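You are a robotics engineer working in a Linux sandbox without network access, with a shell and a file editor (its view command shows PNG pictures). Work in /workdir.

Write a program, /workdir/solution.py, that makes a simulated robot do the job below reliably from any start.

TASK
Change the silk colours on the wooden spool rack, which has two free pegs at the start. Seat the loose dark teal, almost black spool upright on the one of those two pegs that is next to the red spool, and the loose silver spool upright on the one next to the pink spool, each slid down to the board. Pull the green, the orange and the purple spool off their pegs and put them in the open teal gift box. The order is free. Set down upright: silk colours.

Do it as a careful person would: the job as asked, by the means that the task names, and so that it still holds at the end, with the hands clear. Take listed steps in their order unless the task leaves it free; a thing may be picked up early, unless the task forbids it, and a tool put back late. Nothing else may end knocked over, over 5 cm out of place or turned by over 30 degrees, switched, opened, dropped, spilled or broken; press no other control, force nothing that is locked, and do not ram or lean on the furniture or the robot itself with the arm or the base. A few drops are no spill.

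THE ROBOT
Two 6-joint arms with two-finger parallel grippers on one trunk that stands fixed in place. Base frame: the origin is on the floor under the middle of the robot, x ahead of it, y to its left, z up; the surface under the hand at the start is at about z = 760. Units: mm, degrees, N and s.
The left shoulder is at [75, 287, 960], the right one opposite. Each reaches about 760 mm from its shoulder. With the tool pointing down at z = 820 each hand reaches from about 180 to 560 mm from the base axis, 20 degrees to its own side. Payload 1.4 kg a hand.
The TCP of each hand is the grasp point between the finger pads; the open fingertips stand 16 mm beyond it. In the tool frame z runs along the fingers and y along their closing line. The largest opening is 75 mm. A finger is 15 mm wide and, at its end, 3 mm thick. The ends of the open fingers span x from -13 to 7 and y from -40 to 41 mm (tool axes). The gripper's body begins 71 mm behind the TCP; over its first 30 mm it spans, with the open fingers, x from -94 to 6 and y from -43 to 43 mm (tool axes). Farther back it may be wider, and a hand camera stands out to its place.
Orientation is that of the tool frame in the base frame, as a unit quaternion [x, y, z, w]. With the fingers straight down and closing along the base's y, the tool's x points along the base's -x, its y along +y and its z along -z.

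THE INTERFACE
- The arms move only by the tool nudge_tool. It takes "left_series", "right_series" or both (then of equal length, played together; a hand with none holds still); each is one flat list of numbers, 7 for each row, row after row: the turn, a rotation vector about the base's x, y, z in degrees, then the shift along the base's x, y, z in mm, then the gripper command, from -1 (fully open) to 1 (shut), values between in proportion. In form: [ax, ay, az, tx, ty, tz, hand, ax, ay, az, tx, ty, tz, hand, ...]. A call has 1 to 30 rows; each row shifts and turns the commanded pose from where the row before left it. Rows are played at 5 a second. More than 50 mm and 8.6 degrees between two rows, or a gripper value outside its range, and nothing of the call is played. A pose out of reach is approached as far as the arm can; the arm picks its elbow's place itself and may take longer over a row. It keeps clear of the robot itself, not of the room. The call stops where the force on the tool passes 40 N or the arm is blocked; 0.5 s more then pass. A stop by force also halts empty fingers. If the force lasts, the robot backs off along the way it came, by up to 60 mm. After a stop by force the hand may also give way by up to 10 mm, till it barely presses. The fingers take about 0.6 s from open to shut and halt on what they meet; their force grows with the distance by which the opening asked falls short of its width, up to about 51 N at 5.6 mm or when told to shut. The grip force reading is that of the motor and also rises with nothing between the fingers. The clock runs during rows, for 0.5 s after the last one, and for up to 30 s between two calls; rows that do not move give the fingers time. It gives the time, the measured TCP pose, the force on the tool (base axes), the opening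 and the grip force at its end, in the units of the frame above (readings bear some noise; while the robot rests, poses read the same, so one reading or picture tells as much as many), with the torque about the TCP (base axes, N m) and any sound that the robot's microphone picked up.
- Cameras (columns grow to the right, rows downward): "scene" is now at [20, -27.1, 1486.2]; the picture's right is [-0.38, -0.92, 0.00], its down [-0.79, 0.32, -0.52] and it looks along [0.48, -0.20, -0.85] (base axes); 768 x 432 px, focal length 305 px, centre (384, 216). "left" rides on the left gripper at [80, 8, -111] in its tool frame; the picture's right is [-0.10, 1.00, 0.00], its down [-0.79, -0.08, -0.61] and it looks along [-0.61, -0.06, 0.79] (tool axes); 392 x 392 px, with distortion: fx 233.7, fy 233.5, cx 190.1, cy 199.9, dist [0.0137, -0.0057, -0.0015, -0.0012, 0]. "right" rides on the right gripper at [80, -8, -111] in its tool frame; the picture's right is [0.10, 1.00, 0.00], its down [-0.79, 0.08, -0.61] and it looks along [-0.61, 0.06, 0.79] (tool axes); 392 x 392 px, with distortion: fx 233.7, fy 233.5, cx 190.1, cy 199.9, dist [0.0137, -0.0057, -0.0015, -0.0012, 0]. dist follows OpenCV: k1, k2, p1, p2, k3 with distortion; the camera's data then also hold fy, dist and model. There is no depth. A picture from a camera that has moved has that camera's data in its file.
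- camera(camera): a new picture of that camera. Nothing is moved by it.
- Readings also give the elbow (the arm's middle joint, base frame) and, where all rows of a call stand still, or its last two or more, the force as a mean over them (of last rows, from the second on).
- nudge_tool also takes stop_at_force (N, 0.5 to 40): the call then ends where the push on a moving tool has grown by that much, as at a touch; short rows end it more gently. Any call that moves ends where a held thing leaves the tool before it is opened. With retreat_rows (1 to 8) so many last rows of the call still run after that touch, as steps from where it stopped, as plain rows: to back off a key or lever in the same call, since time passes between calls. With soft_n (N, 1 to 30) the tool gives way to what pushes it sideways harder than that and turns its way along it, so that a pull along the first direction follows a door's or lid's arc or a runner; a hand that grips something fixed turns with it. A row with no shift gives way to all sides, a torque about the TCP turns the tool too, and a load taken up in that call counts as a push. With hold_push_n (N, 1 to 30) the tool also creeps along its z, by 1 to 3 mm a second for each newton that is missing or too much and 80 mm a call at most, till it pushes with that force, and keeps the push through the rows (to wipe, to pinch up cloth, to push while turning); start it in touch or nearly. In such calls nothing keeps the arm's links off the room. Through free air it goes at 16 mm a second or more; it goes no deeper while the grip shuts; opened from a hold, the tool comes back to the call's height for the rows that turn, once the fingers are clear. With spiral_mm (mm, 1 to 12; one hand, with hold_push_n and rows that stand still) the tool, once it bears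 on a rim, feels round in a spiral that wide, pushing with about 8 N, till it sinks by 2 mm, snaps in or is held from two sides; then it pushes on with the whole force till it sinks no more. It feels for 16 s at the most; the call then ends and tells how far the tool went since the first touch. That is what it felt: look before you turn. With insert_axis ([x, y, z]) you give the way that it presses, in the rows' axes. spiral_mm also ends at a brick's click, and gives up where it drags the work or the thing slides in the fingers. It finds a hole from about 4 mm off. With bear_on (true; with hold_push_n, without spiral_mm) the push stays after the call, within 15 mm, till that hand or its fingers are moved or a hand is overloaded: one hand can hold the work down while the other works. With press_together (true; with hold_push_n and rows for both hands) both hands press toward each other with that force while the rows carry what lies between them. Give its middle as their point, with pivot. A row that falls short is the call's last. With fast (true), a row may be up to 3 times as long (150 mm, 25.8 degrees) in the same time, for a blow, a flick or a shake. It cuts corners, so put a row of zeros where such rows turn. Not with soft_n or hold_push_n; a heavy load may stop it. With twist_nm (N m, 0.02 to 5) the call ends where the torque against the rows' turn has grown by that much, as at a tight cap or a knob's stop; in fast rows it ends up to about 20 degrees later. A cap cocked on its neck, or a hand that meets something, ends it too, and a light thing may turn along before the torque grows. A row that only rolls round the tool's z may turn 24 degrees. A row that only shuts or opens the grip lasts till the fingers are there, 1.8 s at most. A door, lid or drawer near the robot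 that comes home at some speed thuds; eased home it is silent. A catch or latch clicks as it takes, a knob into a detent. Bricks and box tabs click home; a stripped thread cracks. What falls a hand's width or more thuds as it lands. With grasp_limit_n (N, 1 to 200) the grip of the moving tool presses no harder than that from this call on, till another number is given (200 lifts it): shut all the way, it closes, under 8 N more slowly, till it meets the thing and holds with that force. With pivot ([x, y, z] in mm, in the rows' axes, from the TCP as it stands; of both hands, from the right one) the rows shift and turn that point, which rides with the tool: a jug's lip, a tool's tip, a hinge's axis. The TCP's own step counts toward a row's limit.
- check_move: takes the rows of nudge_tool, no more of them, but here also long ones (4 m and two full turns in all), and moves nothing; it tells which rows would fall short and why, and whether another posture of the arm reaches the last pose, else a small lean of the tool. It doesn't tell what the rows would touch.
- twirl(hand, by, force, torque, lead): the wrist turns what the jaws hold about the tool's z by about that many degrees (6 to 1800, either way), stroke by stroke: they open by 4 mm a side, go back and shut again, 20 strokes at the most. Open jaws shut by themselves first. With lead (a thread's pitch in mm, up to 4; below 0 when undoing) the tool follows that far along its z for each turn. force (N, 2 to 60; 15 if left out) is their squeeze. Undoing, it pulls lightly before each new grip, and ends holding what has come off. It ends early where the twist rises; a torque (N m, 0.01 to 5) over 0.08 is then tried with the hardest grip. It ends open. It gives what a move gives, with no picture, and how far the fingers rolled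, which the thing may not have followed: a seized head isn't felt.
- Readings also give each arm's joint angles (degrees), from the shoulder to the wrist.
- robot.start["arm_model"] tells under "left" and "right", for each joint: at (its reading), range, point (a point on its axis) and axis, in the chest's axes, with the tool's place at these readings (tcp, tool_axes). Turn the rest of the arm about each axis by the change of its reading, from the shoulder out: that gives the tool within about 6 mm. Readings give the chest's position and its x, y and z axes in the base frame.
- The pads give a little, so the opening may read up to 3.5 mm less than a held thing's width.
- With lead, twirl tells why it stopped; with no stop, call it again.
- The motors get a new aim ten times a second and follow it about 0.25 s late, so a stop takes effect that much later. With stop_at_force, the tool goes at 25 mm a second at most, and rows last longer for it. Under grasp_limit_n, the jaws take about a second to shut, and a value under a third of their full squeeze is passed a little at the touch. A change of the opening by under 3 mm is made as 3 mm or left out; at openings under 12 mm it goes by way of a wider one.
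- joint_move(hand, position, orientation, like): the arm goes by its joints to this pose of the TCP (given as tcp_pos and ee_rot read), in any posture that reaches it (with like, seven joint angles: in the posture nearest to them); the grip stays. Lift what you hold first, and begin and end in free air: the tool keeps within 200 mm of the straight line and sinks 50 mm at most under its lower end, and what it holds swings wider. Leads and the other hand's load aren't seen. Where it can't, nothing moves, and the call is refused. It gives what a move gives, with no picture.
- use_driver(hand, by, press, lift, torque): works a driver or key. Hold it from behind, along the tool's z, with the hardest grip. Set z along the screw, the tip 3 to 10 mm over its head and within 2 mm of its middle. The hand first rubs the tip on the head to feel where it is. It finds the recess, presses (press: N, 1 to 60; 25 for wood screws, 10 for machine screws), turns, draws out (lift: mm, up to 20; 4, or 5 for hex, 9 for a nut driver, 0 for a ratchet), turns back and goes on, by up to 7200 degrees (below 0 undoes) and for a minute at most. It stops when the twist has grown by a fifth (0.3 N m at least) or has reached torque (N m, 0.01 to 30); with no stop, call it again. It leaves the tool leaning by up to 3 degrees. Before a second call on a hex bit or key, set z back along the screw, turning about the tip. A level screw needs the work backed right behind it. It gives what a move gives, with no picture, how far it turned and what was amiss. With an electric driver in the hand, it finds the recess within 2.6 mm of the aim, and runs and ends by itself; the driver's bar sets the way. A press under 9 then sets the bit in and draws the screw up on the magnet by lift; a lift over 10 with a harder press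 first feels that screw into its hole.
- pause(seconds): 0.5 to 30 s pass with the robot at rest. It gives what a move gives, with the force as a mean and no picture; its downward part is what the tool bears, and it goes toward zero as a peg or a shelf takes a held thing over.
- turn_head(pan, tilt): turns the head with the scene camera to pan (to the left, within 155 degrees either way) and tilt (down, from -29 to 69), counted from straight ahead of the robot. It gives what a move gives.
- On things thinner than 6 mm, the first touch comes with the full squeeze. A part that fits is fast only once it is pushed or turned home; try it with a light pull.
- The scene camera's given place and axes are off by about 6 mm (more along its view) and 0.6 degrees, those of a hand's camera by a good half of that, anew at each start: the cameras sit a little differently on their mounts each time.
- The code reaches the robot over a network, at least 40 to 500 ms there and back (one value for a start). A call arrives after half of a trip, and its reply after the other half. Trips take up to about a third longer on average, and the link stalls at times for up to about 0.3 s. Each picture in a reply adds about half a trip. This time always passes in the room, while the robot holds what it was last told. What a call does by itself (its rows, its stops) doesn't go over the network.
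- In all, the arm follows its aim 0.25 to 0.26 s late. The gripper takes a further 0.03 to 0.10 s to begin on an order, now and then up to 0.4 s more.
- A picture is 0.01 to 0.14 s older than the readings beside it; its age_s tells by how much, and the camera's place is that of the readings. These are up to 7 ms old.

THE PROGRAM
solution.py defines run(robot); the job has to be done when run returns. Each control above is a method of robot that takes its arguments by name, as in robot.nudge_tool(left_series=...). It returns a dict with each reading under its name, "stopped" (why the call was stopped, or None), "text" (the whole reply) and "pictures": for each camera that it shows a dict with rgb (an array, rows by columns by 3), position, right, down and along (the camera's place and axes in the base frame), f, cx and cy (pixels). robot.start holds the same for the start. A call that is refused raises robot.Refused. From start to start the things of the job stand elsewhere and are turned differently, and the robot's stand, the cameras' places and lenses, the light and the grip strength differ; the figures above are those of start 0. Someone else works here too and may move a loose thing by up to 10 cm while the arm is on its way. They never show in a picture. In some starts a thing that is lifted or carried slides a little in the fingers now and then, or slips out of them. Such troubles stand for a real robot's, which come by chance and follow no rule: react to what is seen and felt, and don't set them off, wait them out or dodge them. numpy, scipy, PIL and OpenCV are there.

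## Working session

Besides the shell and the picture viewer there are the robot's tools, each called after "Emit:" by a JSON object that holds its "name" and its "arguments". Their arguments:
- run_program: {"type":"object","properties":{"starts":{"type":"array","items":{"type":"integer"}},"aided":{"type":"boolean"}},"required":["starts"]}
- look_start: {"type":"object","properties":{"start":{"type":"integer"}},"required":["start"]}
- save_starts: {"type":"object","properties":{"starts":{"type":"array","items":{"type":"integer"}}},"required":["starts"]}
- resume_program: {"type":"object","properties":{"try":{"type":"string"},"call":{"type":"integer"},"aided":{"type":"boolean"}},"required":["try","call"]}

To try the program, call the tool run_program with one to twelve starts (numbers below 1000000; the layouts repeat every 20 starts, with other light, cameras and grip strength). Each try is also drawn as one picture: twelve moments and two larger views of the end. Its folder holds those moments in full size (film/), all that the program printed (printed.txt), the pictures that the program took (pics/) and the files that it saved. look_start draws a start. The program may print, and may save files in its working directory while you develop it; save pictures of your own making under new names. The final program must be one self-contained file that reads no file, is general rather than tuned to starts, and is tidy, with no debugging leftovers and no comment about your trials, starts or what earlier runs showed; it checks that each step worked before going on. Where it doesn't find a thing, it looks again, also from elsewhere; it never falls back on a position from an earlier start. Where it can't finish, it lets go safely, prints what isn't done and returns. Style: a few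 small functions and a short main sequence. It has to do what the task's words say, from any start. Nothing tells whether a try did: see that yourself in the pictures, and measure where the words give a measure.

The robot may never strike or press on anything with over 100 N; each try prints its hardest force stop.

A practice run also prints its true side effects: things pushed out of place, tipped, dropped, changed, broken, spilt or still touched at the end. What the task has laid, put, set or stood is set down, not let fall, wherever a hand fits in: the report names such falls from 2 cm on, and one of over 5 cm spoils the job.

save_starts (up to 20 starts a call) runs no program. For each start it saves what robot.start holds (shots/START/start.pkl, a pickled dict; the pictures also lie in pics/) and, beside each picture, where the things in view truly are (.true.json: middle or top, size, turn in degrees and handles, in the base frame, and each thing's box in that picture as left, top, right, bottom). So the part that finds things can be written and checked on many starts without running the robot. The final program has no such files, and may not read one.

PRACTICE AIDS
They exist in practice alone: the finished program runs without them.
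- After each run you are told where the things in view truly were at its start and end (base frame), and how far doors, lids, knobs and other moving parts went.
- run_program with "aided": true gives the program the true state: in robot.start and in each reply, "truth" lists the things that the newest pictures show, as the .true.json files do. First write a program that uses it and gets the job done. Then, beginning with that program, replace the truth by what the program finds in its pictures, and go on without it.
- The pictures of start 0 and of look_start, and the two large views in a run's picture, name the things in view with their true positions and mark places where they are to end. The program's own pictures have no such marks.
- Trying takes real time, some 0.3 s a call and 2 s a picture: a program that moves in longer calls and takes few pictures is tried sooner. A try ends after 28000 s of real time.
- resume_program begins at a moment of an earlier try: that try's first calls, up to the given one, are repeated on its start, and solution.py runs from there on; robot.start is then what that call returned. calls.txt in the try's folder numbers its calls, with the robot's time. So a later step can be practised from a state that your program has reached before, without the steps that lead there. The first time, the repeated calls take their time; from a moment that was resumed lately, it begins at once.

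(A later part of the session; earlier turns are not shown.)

View /workdir/v/a.png

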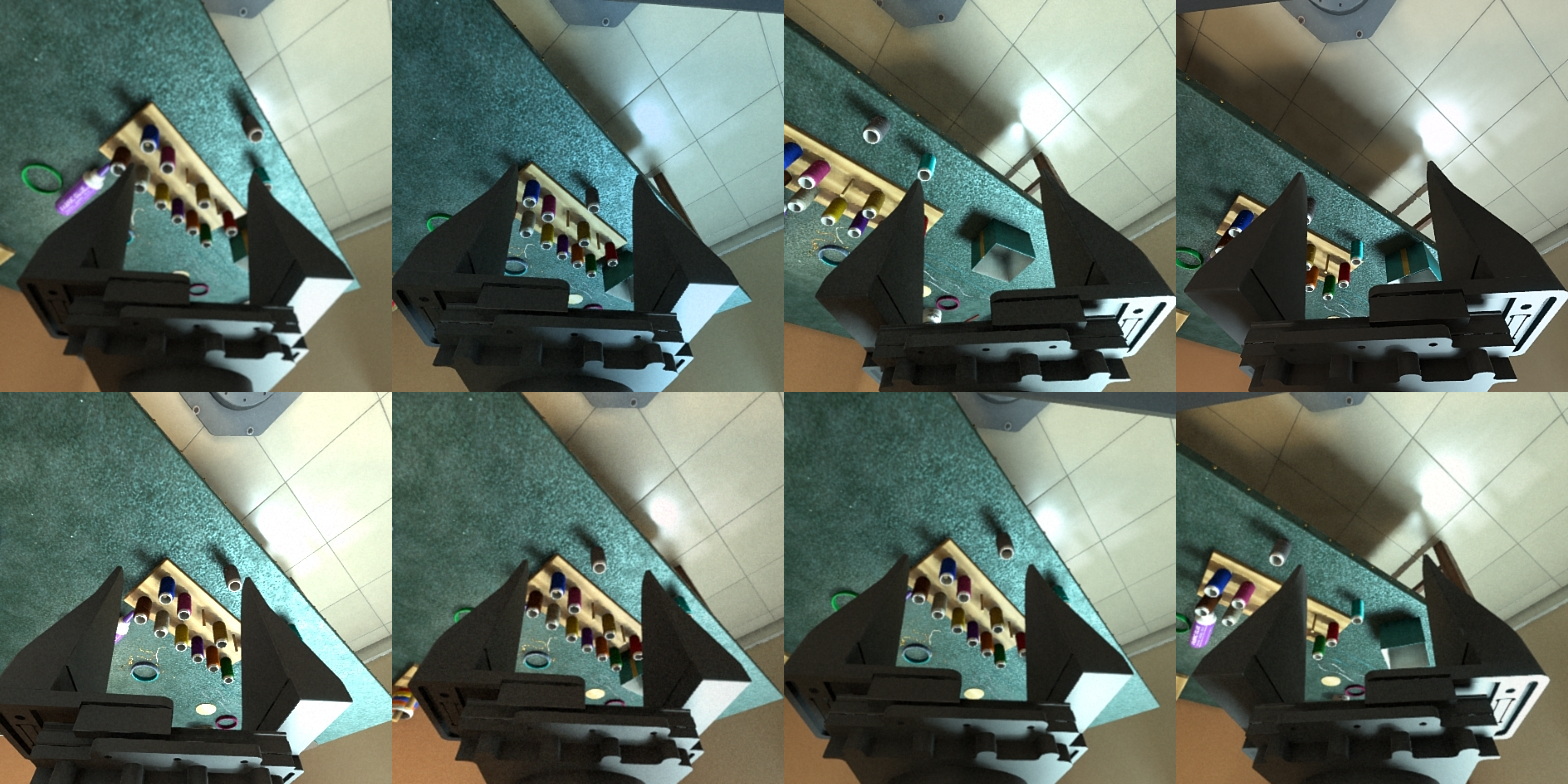

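```bash
cd /workdir; cat > kin.py <<'E'
import numpy as np, pickle, json
from scipy.spatial.transform import Rotation as Rot
J=[0,1,3,4,5,6]
class Arm:
    def __init__(s,start,side):
        m=start['arm_model'][side]
        C=np.array(start['chest axes']).T; o=np.array(start['chest position'])
        s.q0=np.radians(np.array(m['at'])[J]); s.lim=np.radians(np.array(m['range'])[J])
        s.pt=np.array(m['point'])[J]@C.T+o; s.ax=np.array(m['axis'])[J]@C.T
        s.ax/=np.linalg.norm(s.ax,axis=1)[:,None]
        s.p0=C@np.array(m['tcp'])+o; s.R0=Rot.from_matrix(C@np.array(m['tool_axes']).T).as_matrix()
    def fk(s,q,jac=False):
        Rs=Rot.from_rotvec(s.ax*(q-s.q0)[:,None]).as_matrix()
        R=np.eye(3); t=np.zeros(3); A=[];P=[]
        for i in range(6):
            A.append(R@s.ax[i]); P.append(R@s.pt[i]+t)
            t=t+R@(s.pt[i]-Rs[i]@s.pt[i]); R=R@Rs[i]
        p=R@s.p0+t; R=R@s.R0
        if not jac: return p,R
        A=np.array(A);P=np.array(P)
        return p,R,np.vstack([np.cross(A,p-P).T,A.T]),P
    def ik(s,p,R,q=None,it=60):
        q=s.q0.copy() if q is None else q.copy()
        for _ in range(it):
            p1,R1,Jm,_=s.fk(q,True)
            e=np.r_[p-p1,200*Rot.from_matrix(R@R1.T).as_rotvec()]
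            if np.linalg.norm(e)<0.05: break
            Jm[3:]*=200
            d=np.linalg.solve(Jm.T@Jm+100*np.eye(6),Jm.T@e)
            d*=min(1,0.4/np.abs(d).max())
            q=np.clip(q+d,s.lim[:,0],s.lim[:,1]); q[2]=max(q[2],np.radians(14))
        return q,np.linalg.norm(e)
def tool(az,tilt):
    return (Rot.from_euler('z',az,degrees=True)*Rot.from_euler('y',180-tilt,degrees=True)).as_matrix()
def truth(i):
    th={}
    for c in ['scene','right','left']:
        for t in json.load(open(f'shots/{i}/pics/000_{c}.true.json'))['things']:
            th[(t['name'],tuple(t.get('centre',t.get('top'))))]=t
    return list(th.values())
def load(i): return pickle.load(open(f'shots/{i}/start.pkl','rb'))
E
cat > reach.py <<'E'
from kin import *
print(np.round(tool(0,30),2))
for i in range(20):
    s=load(i); th=truth(i); arms={k:Arm(s,k) for k in ('left','right')}
    g=lambda n:[np.array(t.get('centre',t.get('top'))) for t in th if t['name']==n]
    c=g('spool rack')[0]
    pts={'teal':np.r_[g('spare silk spool')[0][:2],805],'silv':np.r_[g('spare silk spool')[1][:2],805],'peg2':np.r_[g('second front peg')[0][:2],875],'peg4':np.r_[g('fourth front peg')[0][:2],875],
     'green':np.r_[c[:2]+(108,63),875],'purp':np.r_[c[:2]+(40,-5),875],'box':np.r_[g('gift box')[0][:2],815]}
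    out=f'{i:2d} '
    for n,p in pts.items():
        out+=f' {n}'
        for k,a in arms.items():
            d=p[:2]-a.pt[0][:2]; az=np.degrees(np.arctan2(d[1],d[0]))
            for t in range(0,91,3):
                q,e=a.ik(p,tool(az,t))
                if e<1 and q[2]>np.radians(28): break
            out+=f' {k[0]}{t:2d}'
    print(out)
E
python3 reach.py
```

```text
[[-0.87  0.    0.5 ]
 [ 0.    1.    0.  ]
 [-0.5   0.   -0.87]]
 0  teal l 0 r 0 silv l 0 r 0 peg2 l27 r 6 peg4 l30 r 0 green l45 r21 purp l42 r 3 box l33 r45
 1  teal l 0 r24 silv l 0 r 0 peg2 l18 r15 peg4 l18 r 0 green l33 r30 purp l30 r 9 box l 0 r45
 2  teal l 0 r12 silv l 6 r 0 peg2 l27 r 6 peg4 l30 r 0 green l45 r21 purp l42 r 3 box l42 r72
 3  teal l15 r45 silv l 9 r 0 peg2 l33 r30 peg4 l30 r 9 green l48 r45 purp l45 r24 box l51 r78
 4  teal l15 r30 silv l 3 r 0 peg2 l33 r27 peg4 l30 r 9 green l48 r42 purp l45 r24 box l30 r63
 5  teal l12 r 6 silv l 6 r 0 peg2 l27 r 6 peg4 l30 r 0 green l45 r21 purp l42 r 3 box l15 r42
 6  teal l 9 r 3 silv l 3 r 0 peg2 l30 r18 peg4 l27 r 0 green l45 r33 purp l42 r12 box l21 r57
 7  teal l 6 r21 silv l21 r 0 peg2 l42 r21 peg4 l39 r 0 green l60 r36 purp l54 r18 box l42 r69
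 8  teal l 0 r 6 silv l 0 r 0 peg2 l18 r15 peg4 l18 r 0 green l33 r30 purp l30 r 9 box l24 r69
 9  teal l27 r30 silv l15 r 0 peg2 l42 r33 peg4 l39 r12 green l63 r48 purp l57 r27 box l33 r72
10  teal l21 r30 silv l15 r 0 peg2 l42 r21 peg4 l39 r 0 green l60 r36 purp l54 r18 box l57 r72
11  teal l 0 r 0 silv l12 r 0 peg2 l27 r 6 peg4 l30 r 0 green l45 r21 purp l42 r 3 box l21 r36
12  teal l12 r27 silv l18 r 0 peg2 l42 r33 peg4 l39 r12 green l63 r48 purp l57 r27 box l69 r81
13  teal l 0 r18 silv l 3 r 0 peg2 l33 r27 peg4 l27 r 9 green l48 r42 purp l45 r24 box l21 r60
14  teal l 0 r18 silv l 0 r 0 peg2 l21 r27 peg4 l18 r 3 green l36 r39 purp l33 r18 box l33 r78
15  teal l 0 r15 silv l 0 r 0 peg2 l18 r15 peg4 l18 r 0 green l33 r30 purp l30 r 9 box l30 r63
16  teal l12 r24 silv l 0 r 0 peg2 l30 r18 peg4 l27 r 0 green l45 r33 purp l42 r12 box l30 r66
17  teal l12 r24 silv l 0 r 0 peg2 l30 r18 peg4 l27 r 0 green l45 r33 purp l42 r12 box l33 r72
18  teal l12 r42 silv l 9 r 0 peg2 l33 r27 peg4 l27 r 9 green l48 r45 purp l45 r24 box l27 r84
19  teal l 9 r 3 silv l 0 r 0 peg2 l30 r18 peg4 l27 r 0 green l45 r33 purp l42 r12 box l54 r90
```

```bash
cd /workdir; cat > solution.py <<'E'
import numpy as np, pickle
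from scipy.spatial.transform import Rotation as Rot
LOG=[]
def tool(az,tilt,roll=0):
    return (Rot.from_euler('z',az,degrees=True)*Rot.from_euler('y',180-tilt,degrees=True)*Rot.from_euler('z',roll,degrees=True))
def run(robot):
    st=robot.start
    cmd={h:[np.array(st[h+'_tcp_pos']),Rot.from_quat(st[h+'_ee_rot']),-1] for h in('left','right')}
    def go(h,p,R,g=None,tag=''):
        p=np.array(p,float); p0,R0,g0=cmd[h]; g=g0 if g is None else g
        rv=(R*R0.inv()).as_rotvec(degrees=True); d=p-p0
        n=int(max(np.linalg.norm(rv)/7,np.linalg.norm(d)/35))+1
        r=robot.nudge_tool(**{h+'_series':(list(rv/n)+list(d/n)+[g])*n+[0]*6+[g]})
        cmd[h]=[p,R,g]
        e=(Rot.from_quat(r[h+'_ee_rot'])*R.inv()).as_rotvec(degrees=True)
        print(tag,h,'err',np.round(np.array(r[h+'_tcp_pos'])-p,1),np.round(e,1),r['stopped'],list(r['pictures']),r[h+'_contact_force'],r[h+'_joint angles'],r[h+'_opening'],r['clock'])
        LOG.append((tag,h,r)); return r
    def cam(c,tag=''):
        r=robot.camera(camera=c); LOG.append((tag,c,r)); return r
    r=go('right',[330,-60,1000],tool(80,38),tag='side')
    print(r['text']); print(r.keys())
    r=cam('right','c'); print(r['text'])
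    r=robot.check_move(left_series=[0,0,0,600,0,0,-1]); print(r)
    go('left',[350,200,1000],tool(0,0),tag='l0')
    cam('right','g_side_open'); cam('scene')
    go('left',[350,200,1000],tool(0,0),g=0,tag='l0')
    cam('right','g_side_half')
    go('left',[350,200,1000],tool(-90,0),tag='l0')
    cam('right','g_back_half'); cam('scene')
    go('left',[350,200,1000],tool(60,0),tag='l0')
    cam('right','g_front_half'); cam('scene')
    go('right',[200,-450,1000],tool(-45,0),tag='park')
    cam('scene')
    for p,az,t in [([430,-20,950],-40,20),([500,-100,930],-42,40),([520,-110,900],-42,45),([535,-129,870],-42,45),([580,60,930],-25,35),([600,50,880],-25,35)]:
        go('left',p,tool(az,t),g=-1,tag='view'); cam('left','view')
    cam('scene')
    go('left',[300,350,1000],tool(0,0),tag='park')
    for p,az,t in [([330,-150,950],20,0),([330,-61,850],40,0),([426,-152,900],20,0),([426,-152,870],20,0),([494,-84,880],30,15)]:
        go('right',p,tool(az,t),g=-1,tag='view'); cam('right','view')
    pickle.dump((st,LOG),open('log.pkl','wb'))
E
```

```text
(no output)
```

Emit:
{"name": "run_program", "arguments": {"starts": [0], "aided": true}}

```text
start 0: the program ran to its end; ended at 53 s after 40 calls; force stops 0; side effects: none; picture: runs/002_start0/film.png
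truly, at the start (base frame, mm): spare silk spool middle [424.0, -12.0, 788.0], turned -22.0 degrees; second front peg top [494.0, -84.0, 774.0], turned -135.0 degrees; spare silk spool middle [330.0, -61.0, 788.0], turned 162.0 degrees; fourth front peg top [426.0, -152.0, 774.0], turned -135.0 degrees; silk thread spool middle [505.0, -162.0, 802.0], turned -119.0 degrees; gift box middle [623.0, 47.0, 796.0], turned -36.0 degrees; silk thread spool middle [573.0, -94.0, 802.0], turned 147.0 degrees; silk thread spool middle [535.0, -129.0, 802.0], turned -166.0 degrees; silk thread spool middle [358.0, -218.0, 802.0], turned 100.0 degrees; silk thread spool middle [392.0, -189.0, 802.0], turned 53.0 degrees; silk thread spool middle [402.0, -264.0, 802.0], turned 22.0 degrees; silk thread spool middle [435.0, -231.0, 802.0], turned -25.0 degrees; silk thread spool middle [462.0, -118.0, 802.0], turned -41.0 degrees; silk thread spool middle [470.0, -194.0, 802.0], turned -72.0 degrees; glue cap middle [437.0, -297.0, 779.0], turned 49.0 degrees; spool rack middle [465.0, -157.0, 791.0], turned -135.0 degrees
truly, at the end (base frame, mm): spare silk spool middle [424.0, -12.0, 788.0], turned -22.0 degrees; second front peg top [494.0, -84.0, 774.0], turned -135.0 degrees; spare silk spool middle [330.0, -61.0, 788.0], turned 162.0 degrees; fourth front peg top [426.0, -152.0, 774.0], turned -135.0 degrees; silk thread spool middle [505.0, -162.0, 802.0], turned -119.0 degrees; gift box middle [623.0, 47.0, 796.0], turned -36.0 degrees; silk thread spool middle [573.0, -94.0, 802.0], turned 147.0 degrees; silk thread spool middle [535.0, -129.0, 802.0], turned -166.0 degrees; silk thread spool middle [529.0, -52.0, 802.0], turned -135.0 degrees; silk thread spool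 middle [462.0, -118.0, 802.0], turned -41.0 degrees; silk thread spool middle [470.0, -194.0, 802.0], turned -72.0 degrees; spool rack middle [465.0, -157.0, 791.0], turned -135.0 degrees; silk thread spool middle [392.0, -189.0, 802.0], turned 53.0 degrees; silk thread spool middle [435.0, -231.0, 802.0], turned -25.0 degrees; silk thread spool middle [358.0, -218.0, 802.0], turned 100.0 degrees; silk thread spool middle [402.0, -264.0, 802.0], turned 22.0 degrees
[27.0, 27.0, 57.0], 'yaw': -25.0, 'tilt': 0, 'foot_top_z': [774.0, 831.0]}, {'name': 'spool rack', 'centre': [465.0, -157.0, 791.0], 'size': [300.0, 125.0, 62.0], 'yaw': -135.0, 'tilt': 0, 'foot_top_z': [760.0, 822.0]}, {'name': 'silk thread spool', 'centre': [402.0, -264.0, 802.0], 'size': [28.0, 28.0, 57.0], 'yaw': 22.0, 'tilt': 0, 'foot_top_z': [774.0, 831.0]}], 'pictures': {}}
l0 left err [-2.7  1.   2.5] [-0.1 -0.1  0.1] None [] [-4.1, 0.7, -2.1] [16.6, 16.5, 0.0, 80.5, 82.9, 89.9, 16.7] 75.1 6.0
l0 left err [-2.5  1.   2.5] [-0.1 -0.2  0.1] None [] [-3.0, 1.0, -1.3] [16.6, 16.5, 0.0, 80.5, 82.8, 89.9, 16.7] 38.1 8.0
l0 left err [ 0.8  0.5 -0.9] [0.1 0.4 0.5] None [] [3.2, -1.8, 1.4] [26.2, 12.0, 0.0, 87.0, 81.4, 89.9, -63.3] 38.1 11.8
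l0 left err [ 0.7 -0.1 -0.7] [ 0.   0.4 -0.4] None [] [3.2, -0.2, 1.3] [11.2, 10.7, 0.0, 88.4, 81.2, 90.0, 70.9] 38.1 17.9
park right err [ 0.1  2.1 -0.7] [ 0.3 -0.2  0.5] None [] [-1.8, 0.5, -1.3] [-46.5, -5.2, 0.0, 105.2, 80.1, 89.6, -2.0] 75.1 23.3
view left err [0.1 1.6 5.5] [-0.1 -0.4  0.7] None [] [-5.9, 4.3, -2.3] [40.8, 42.0, 0.0, 52.6, 65.0, 90.7, 1.4] 75.1 27.6
view left err [-0.8  4.9  6.6] [-0.  -0.1  0.5] None [] [-4.1, 5.0, -1.0] [42.1, 48.6, 0.0, 51.9, 39.4, 90.5, 0.5] 75.1 29.6
view left err [-2.  -0.5  9.9] [-0.4 -0.2  0.3] None [] [-0.6, 0.1, 1.4] [41.9, 50.3, 0.0, 57.7, 26.6, 90.0, 0.2] 75.1 31.3
view left err [0.5 0.3 6.7] [-0.4 -0.3  0.2] None [] [-10.5, 10.1, -0.7] [42.0, 59.7, 0.0, 47.8, 26.9, 90.1, 0.2] 75.1 33.0
view left err [-0.8 -2.3 -7.1] [ 0.2  0.5 -0. ] None [] [-0.7, 1.0, -1.8] [25.0, 49.8, 0.0, 50.5, 45.3, 89.9, 0.0] 75.1 35.5
view left err [-3.7 -2.1  5.2] [-0.2 -0.  -0.1] None [] [-13.0, 7.2, -1.1] [25.2, 55.8, 0.0, 48.3, 40.9, 90.0, 0.1] 75.1 37.3
park left err [ 1.4 -1.4 -0.2] [-0.2  0.2 -0. ] None [] [1.9, -0.4, -1.2] [-9.8, 4.1, 0.0, 95.9, 80.2, 89.8, -9.8] 75.1 41.6
view right err [-1.  -0.4  0.8] [ 0.4  0.5 -0.4] None [] [-2.8, -2.5, -2.0] [27.7, 17.9, 0.0, 90.5, 71.9, 89.4, 8.1] 75.1 44.5
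view right err [ 1.5 -1.6  2. ] [ 0.1 -0.1 -0.5] None [] [-0.9, -0.7, 1.2] [40.9, 33.9, 0.0, 90.0, 56.0, 89.9, 1.4] 75.1 46.6
view right err [1.6 0.5 4.2] [ 0.2 -0.5  0. ] None [] [-5.6, -1.8, -1.1] [21.8, 39.1, 0.0, 69.1, 71.2, 90.1, 1.7] 75.1 48.8
view right err [3.  0.8 6.6] [ 0.3 -0.9  0. ] None [] [0.6, 0.0, 2.2] [21.8, 40.0, 0.0, 73.9, 65.2, 90.1, 1.8] 75.1 50.3
view right err [ 2.1 -3.6  2.9] [ 0.  -0.2 -0.7] None [] [-2.4, -1.2, -0.1] [26.0, 47.0, 0.0, 59.9, 58.1, 89.2, -3.2] 75.1 52.2
```

```bash
cd /workdir; ls runs/002_start0 runs/002_start0/pics | head -60 | tr '\n' ' '; cut -c1-900 runs/002_start0/printed.txt | head -34 | cut -c1-600; cat runs/002_start0/calls.txt | head -5 | cut -c1-300
```

```text
runs/002_start0: calls.txt film film.png log.pkl pics printed.txt solution.py  runs/002_start0/pics: 000_left.json 000_left.png 000_right.json 000_right.png 000_scene.json 000_scene.png 002_right.json 002_right.png 006_right.json 006_right.png 007_scene.json 007_scene.png 009_right.json 009_right.png 012_right.json 012_right.png 013_scene.json 013_scene.png 016_right.json 016_right.png 017_scene.json 017_scene.png 019_scene.json 019_scene.png 021_left.json 021_left.png 024_left.json 024_left.png 026_left.json 026_left.png 028_left.json 028_left.png 031_left.json 031_left.png 033_left.json 033_left.png 034_scene.json 034_scene.png 038_right.json 038_right.png 040_right.json 040_right.png 042_right.json 042_right.png 045_right.json 045_right.png 047_right.json 047_right.png side right err [ 1.7 -1.8  4.4] [ 0.1 -0.2 -0.5] None [] [-0.9, -0.2, 0.8] [33.5, 0.6, 0.0, 102.4, 48.4, 63.8, -39.2] 75.1 3.5
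clock: 3.5
left_tcp_pos: [259.6, 82.4, 1024.7]
left_ee_rot: [0.001, 1.0, -0.005, 0.0]
left_contact_force: [1.5, 0.1, 0.4]
left_wrist_torque: [0.04, -0.01, -0.03]
left_opening: 75.1
left_grasp_force: 0.2
left_joint angles: [41.5, 12.5, 0.0, 80.4, 86.7, 89.5, 41.4]
left_elbow: [117.9, 249.0, 1217.8]
right_tcp_pos: [331.7, -61.8, 1004.4]
right_ee_rot: [-0.605, 0.727, 0.208, 0.252]
right_contact_force: [-0.9, -0.2, 0.8]
right_wrist_torque: [-0.03, 0.06, -0.07]
right_opening: 75.1
right_grasp_force: 0.1
right_joint angles: [33.5, 0.6, 0.0, 102.4, 48.4, 63.8, -39.2]
right_elbow: [78.9, -287.1, 1224.0]
right joints allow a turn about the tool's z of: [160.0, -80.0]
chest position: [0.1, -0.3, 960.1]
chest axes: [[1.0, 0.0, 0.0], [0.0, 1.0, 0.0], [0.0, 0.0, 1.0]]
head pan, tilt: [-22.4, 58.6]
dict_keys(['stopped', 'text', 'clock', 'left_tcp_pos', 'left_ee_rot', 'left_contact_force', 'left_wrist_torque', 'left_opening', 'left_grasp_force', 'left_joint angles', 'left_elbow', 'right_tcp_pos', 'right_ee_rot', 'right_contact_force', 'right_wrist_torque', 'right_opening', 'right_grasp_force', 'right_joint angles', 'right_elbow', "right joints allow a turn about the tool's z of", 'chest position', 'chest axes', 'head pan, tilt', 'truth', 'pictures'])
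taken
{'stopped': None, 'text': 'left hand would fall short: row 1 (row 1: joint 4 at its end (1 is at the shoulder); short by 569.0 mm and 0.0 degrees; no clear posture reaches the last pose from here)', 'left hand would fall short': 'row 1 (row 1: joint 4 at its end (1 is at the shoulder); short by 569.0 mm and 0.0 degrees; no clear posture reaches the last pose from here)', 'truth': [{'name': 'spare silk spool', 'centre': [424.0, -12.0, 788.0], 'size': [25.0, 25.0, 57.0], 'yaw': -22.0, 'tilt': 0, 'foot_top_z': [760.0, 817.0]}, {'name': 'second front peg', 'top': [494.0, -84.0, 774.0], 'size': [36
l0 left err [-2.7  1.   2.5] [-0.1 -0.1  0.1] None [] [-4.1, 0.7, -2.1] [16.6, 16.5, 0.0, 80.5, 82.9, 89.9, 16.7] 75.1 6.0
l0 left err [-2.5  1.   2.5] [-0.1 -0.2  0.1] None [] [-3.0, 1.0, -1.3] [16.6, 16.5, 0.0, 80.5, 82.8, 89.9, 16.7] 38.1 8.0
l0 left err [ 0.8  0.5 -0.9] [0.1 0.4 0.5] None [] [3.2, -1.8, 1.4] [26.2, 12.0, 0.0, 87.0, 81.4, 89.9, -63.3] 38.1 11.8
l0 left err [ 0.7 -0.1 -0.7] [ 0.   0.4 -0.4] None [] [3.2, -0.2, 1.3] [11.2, 10.7, 0.0, 88.4, 81.2, 90.0, 70.9] 38.1 17.9
park right err [ 0.1  2.1 -0.7] [ 0.3 -0.2  0.5] None [] [-1.8, 0.5, -1.3] [-46.5, -5.2, 0.0, 105.2, 80.1, 89.6, -2.0] 75.1 23.3
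view left err [0.1 1.6 5.5] [-0.1 -0.4  0.7] None [] [-5.9, 4.3, -2.3] [40.8, 42.0, 0.0, 52.6, 65.0, 90.7, 1.4] 75.1 27.6
view left err [-0.8  4.9  6.6] [-0.  -0.1  0.5] None [] [-4.1, 5.0, -1.0] [42.1, 48.6, 0.0, 51.9, 39.4, 90.5, 0.5] 75.1 29.6
view left err [-2.  -0.5  9.9] [-0.4 -0.2  0.3] None [] [-0.6, 0.1, 1.4] [41.9, 50.3, 0.0, 57.7, 26.6, 90.0, 0.2] 75.1 31.3
view left err [0.5 0.3 6.7] [-0.4 -0.3  0.2] None [] [-10.5, 10.1, -0.7] [42.0, 59.7, 0.0, 47.8, 26.9, 90.1, 0.2] 75.1 33.0
1 3.5 s nudge_tool
2 3.7 s camera
3 4.0 s check_move
4 6.0 s nudge_tool
5 6.2 s camera
```

```bash
cd /workdir; cat > mont.py <<'E'
import cv2, numpy as np, sys, glob
def mont(files,cols,scale,out='v/a.png',rot=False):
    ims=[]
    for f in files:
        im=cv2.imread(f) if isinstance(f,str) else f
        if rot: im=im[::-1,::-1]
        im=cv2.resize(im,None,fx=scale,fy=scale,interpolation=cv2.INTER_CUBIC if scale>1 else cv2.INTER_AREA)
        if isinstance(f,str): cv2.putText(im,f.split('/')[-1][:-4],(4,16),0,0.5,(0,255,255),1)
        ims.append(im)
    h=max(i.shape[0] for i in ims); w=max(i.shape[1] for i in ims)
    ims=[cv2.copyMakeBorder(i,0,h-i.shape[0],0,w-i.shape[1],0) for i in ims]
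    while len(ims)%cols: ims.append(np.zeros_like(ims[0]))
    cv2.imwrite(out,np.vstack([np.hstack(ims[k:k+cols]) for k in range(0,len(ims),cols)]))
if __name__=='__main__':
    d=sys.argv[1]; cols=int(sys.argv[2]); sc=float(sys.argv[3])
    mont([glob.glob(f'{d}/pics/{int(n):03d}_*.png')[0] for n in sys.argv[4:]],cols,sc,rot=True)
E
python3 mont.py runs/002_start0 2 1.8 6 9 12 16; cp v/a.png v/b.png; python3 mont.py runs/002_start0 4 1 21 24 26 28 31 33 38 40 42 45 47
```

```text
(no output)
```

View /workdir/v/b.png

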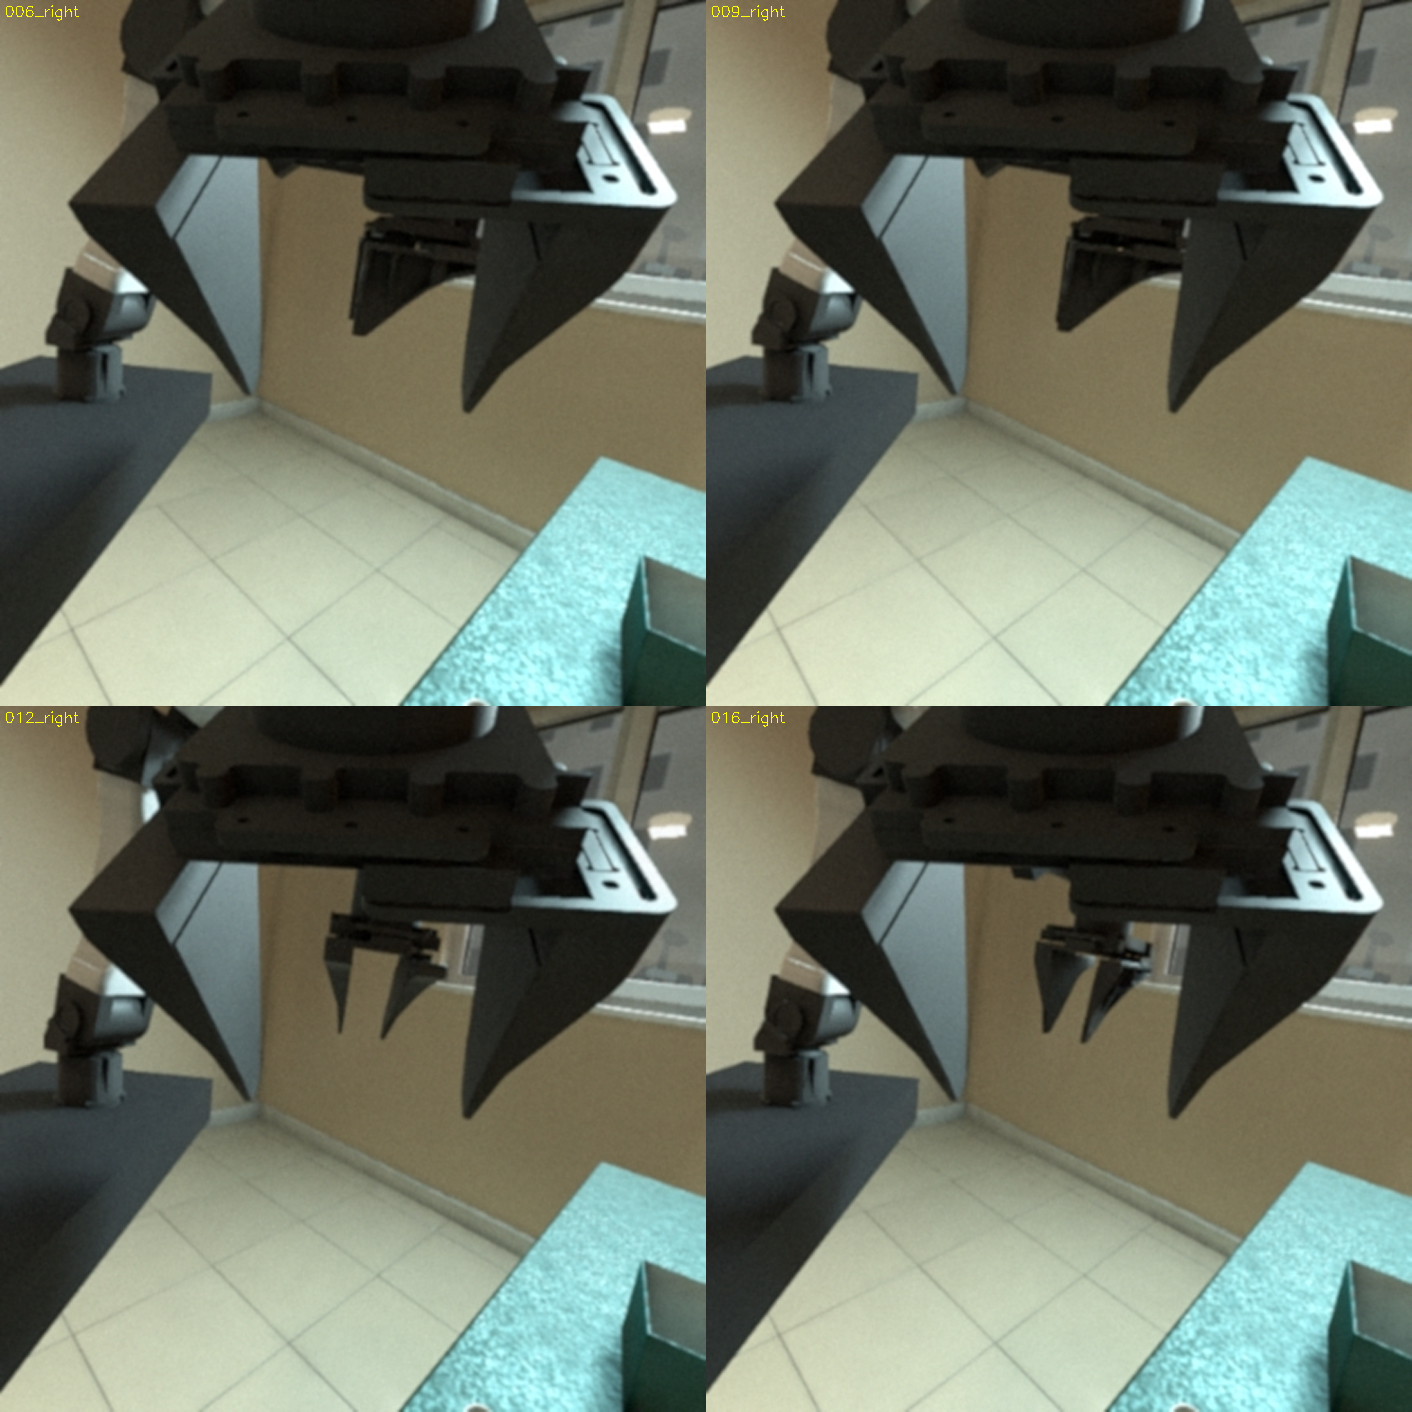

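View /workdir/v/a.png

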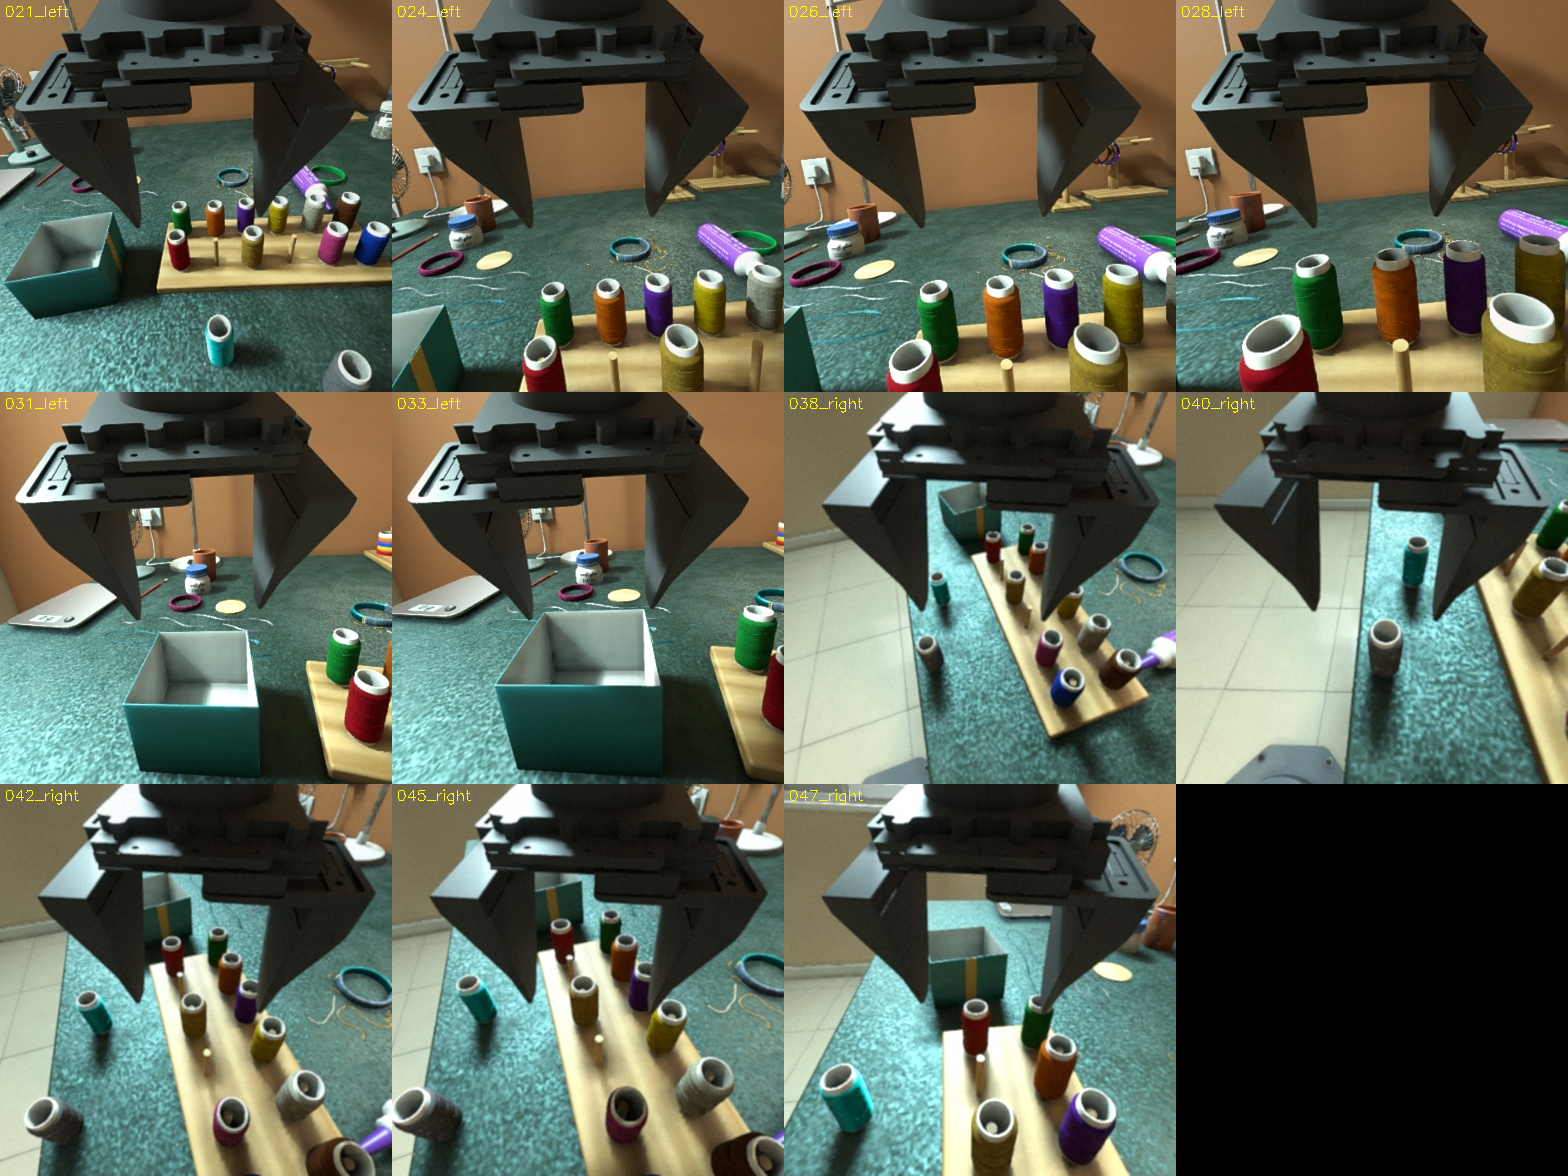

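```bash
cd /workdir; python3 -c "
from mont import *
d='runs/002_start0/pics/'
r=lambda n:cv2.imread(d+n+'.png')[::-1,::-1]
a=r('028_left')[230:392,20:392]; b=r('047_right')[230:392,20:392]; 
mont([a,b],1,3.6)
"
```

```text
(no output)
```

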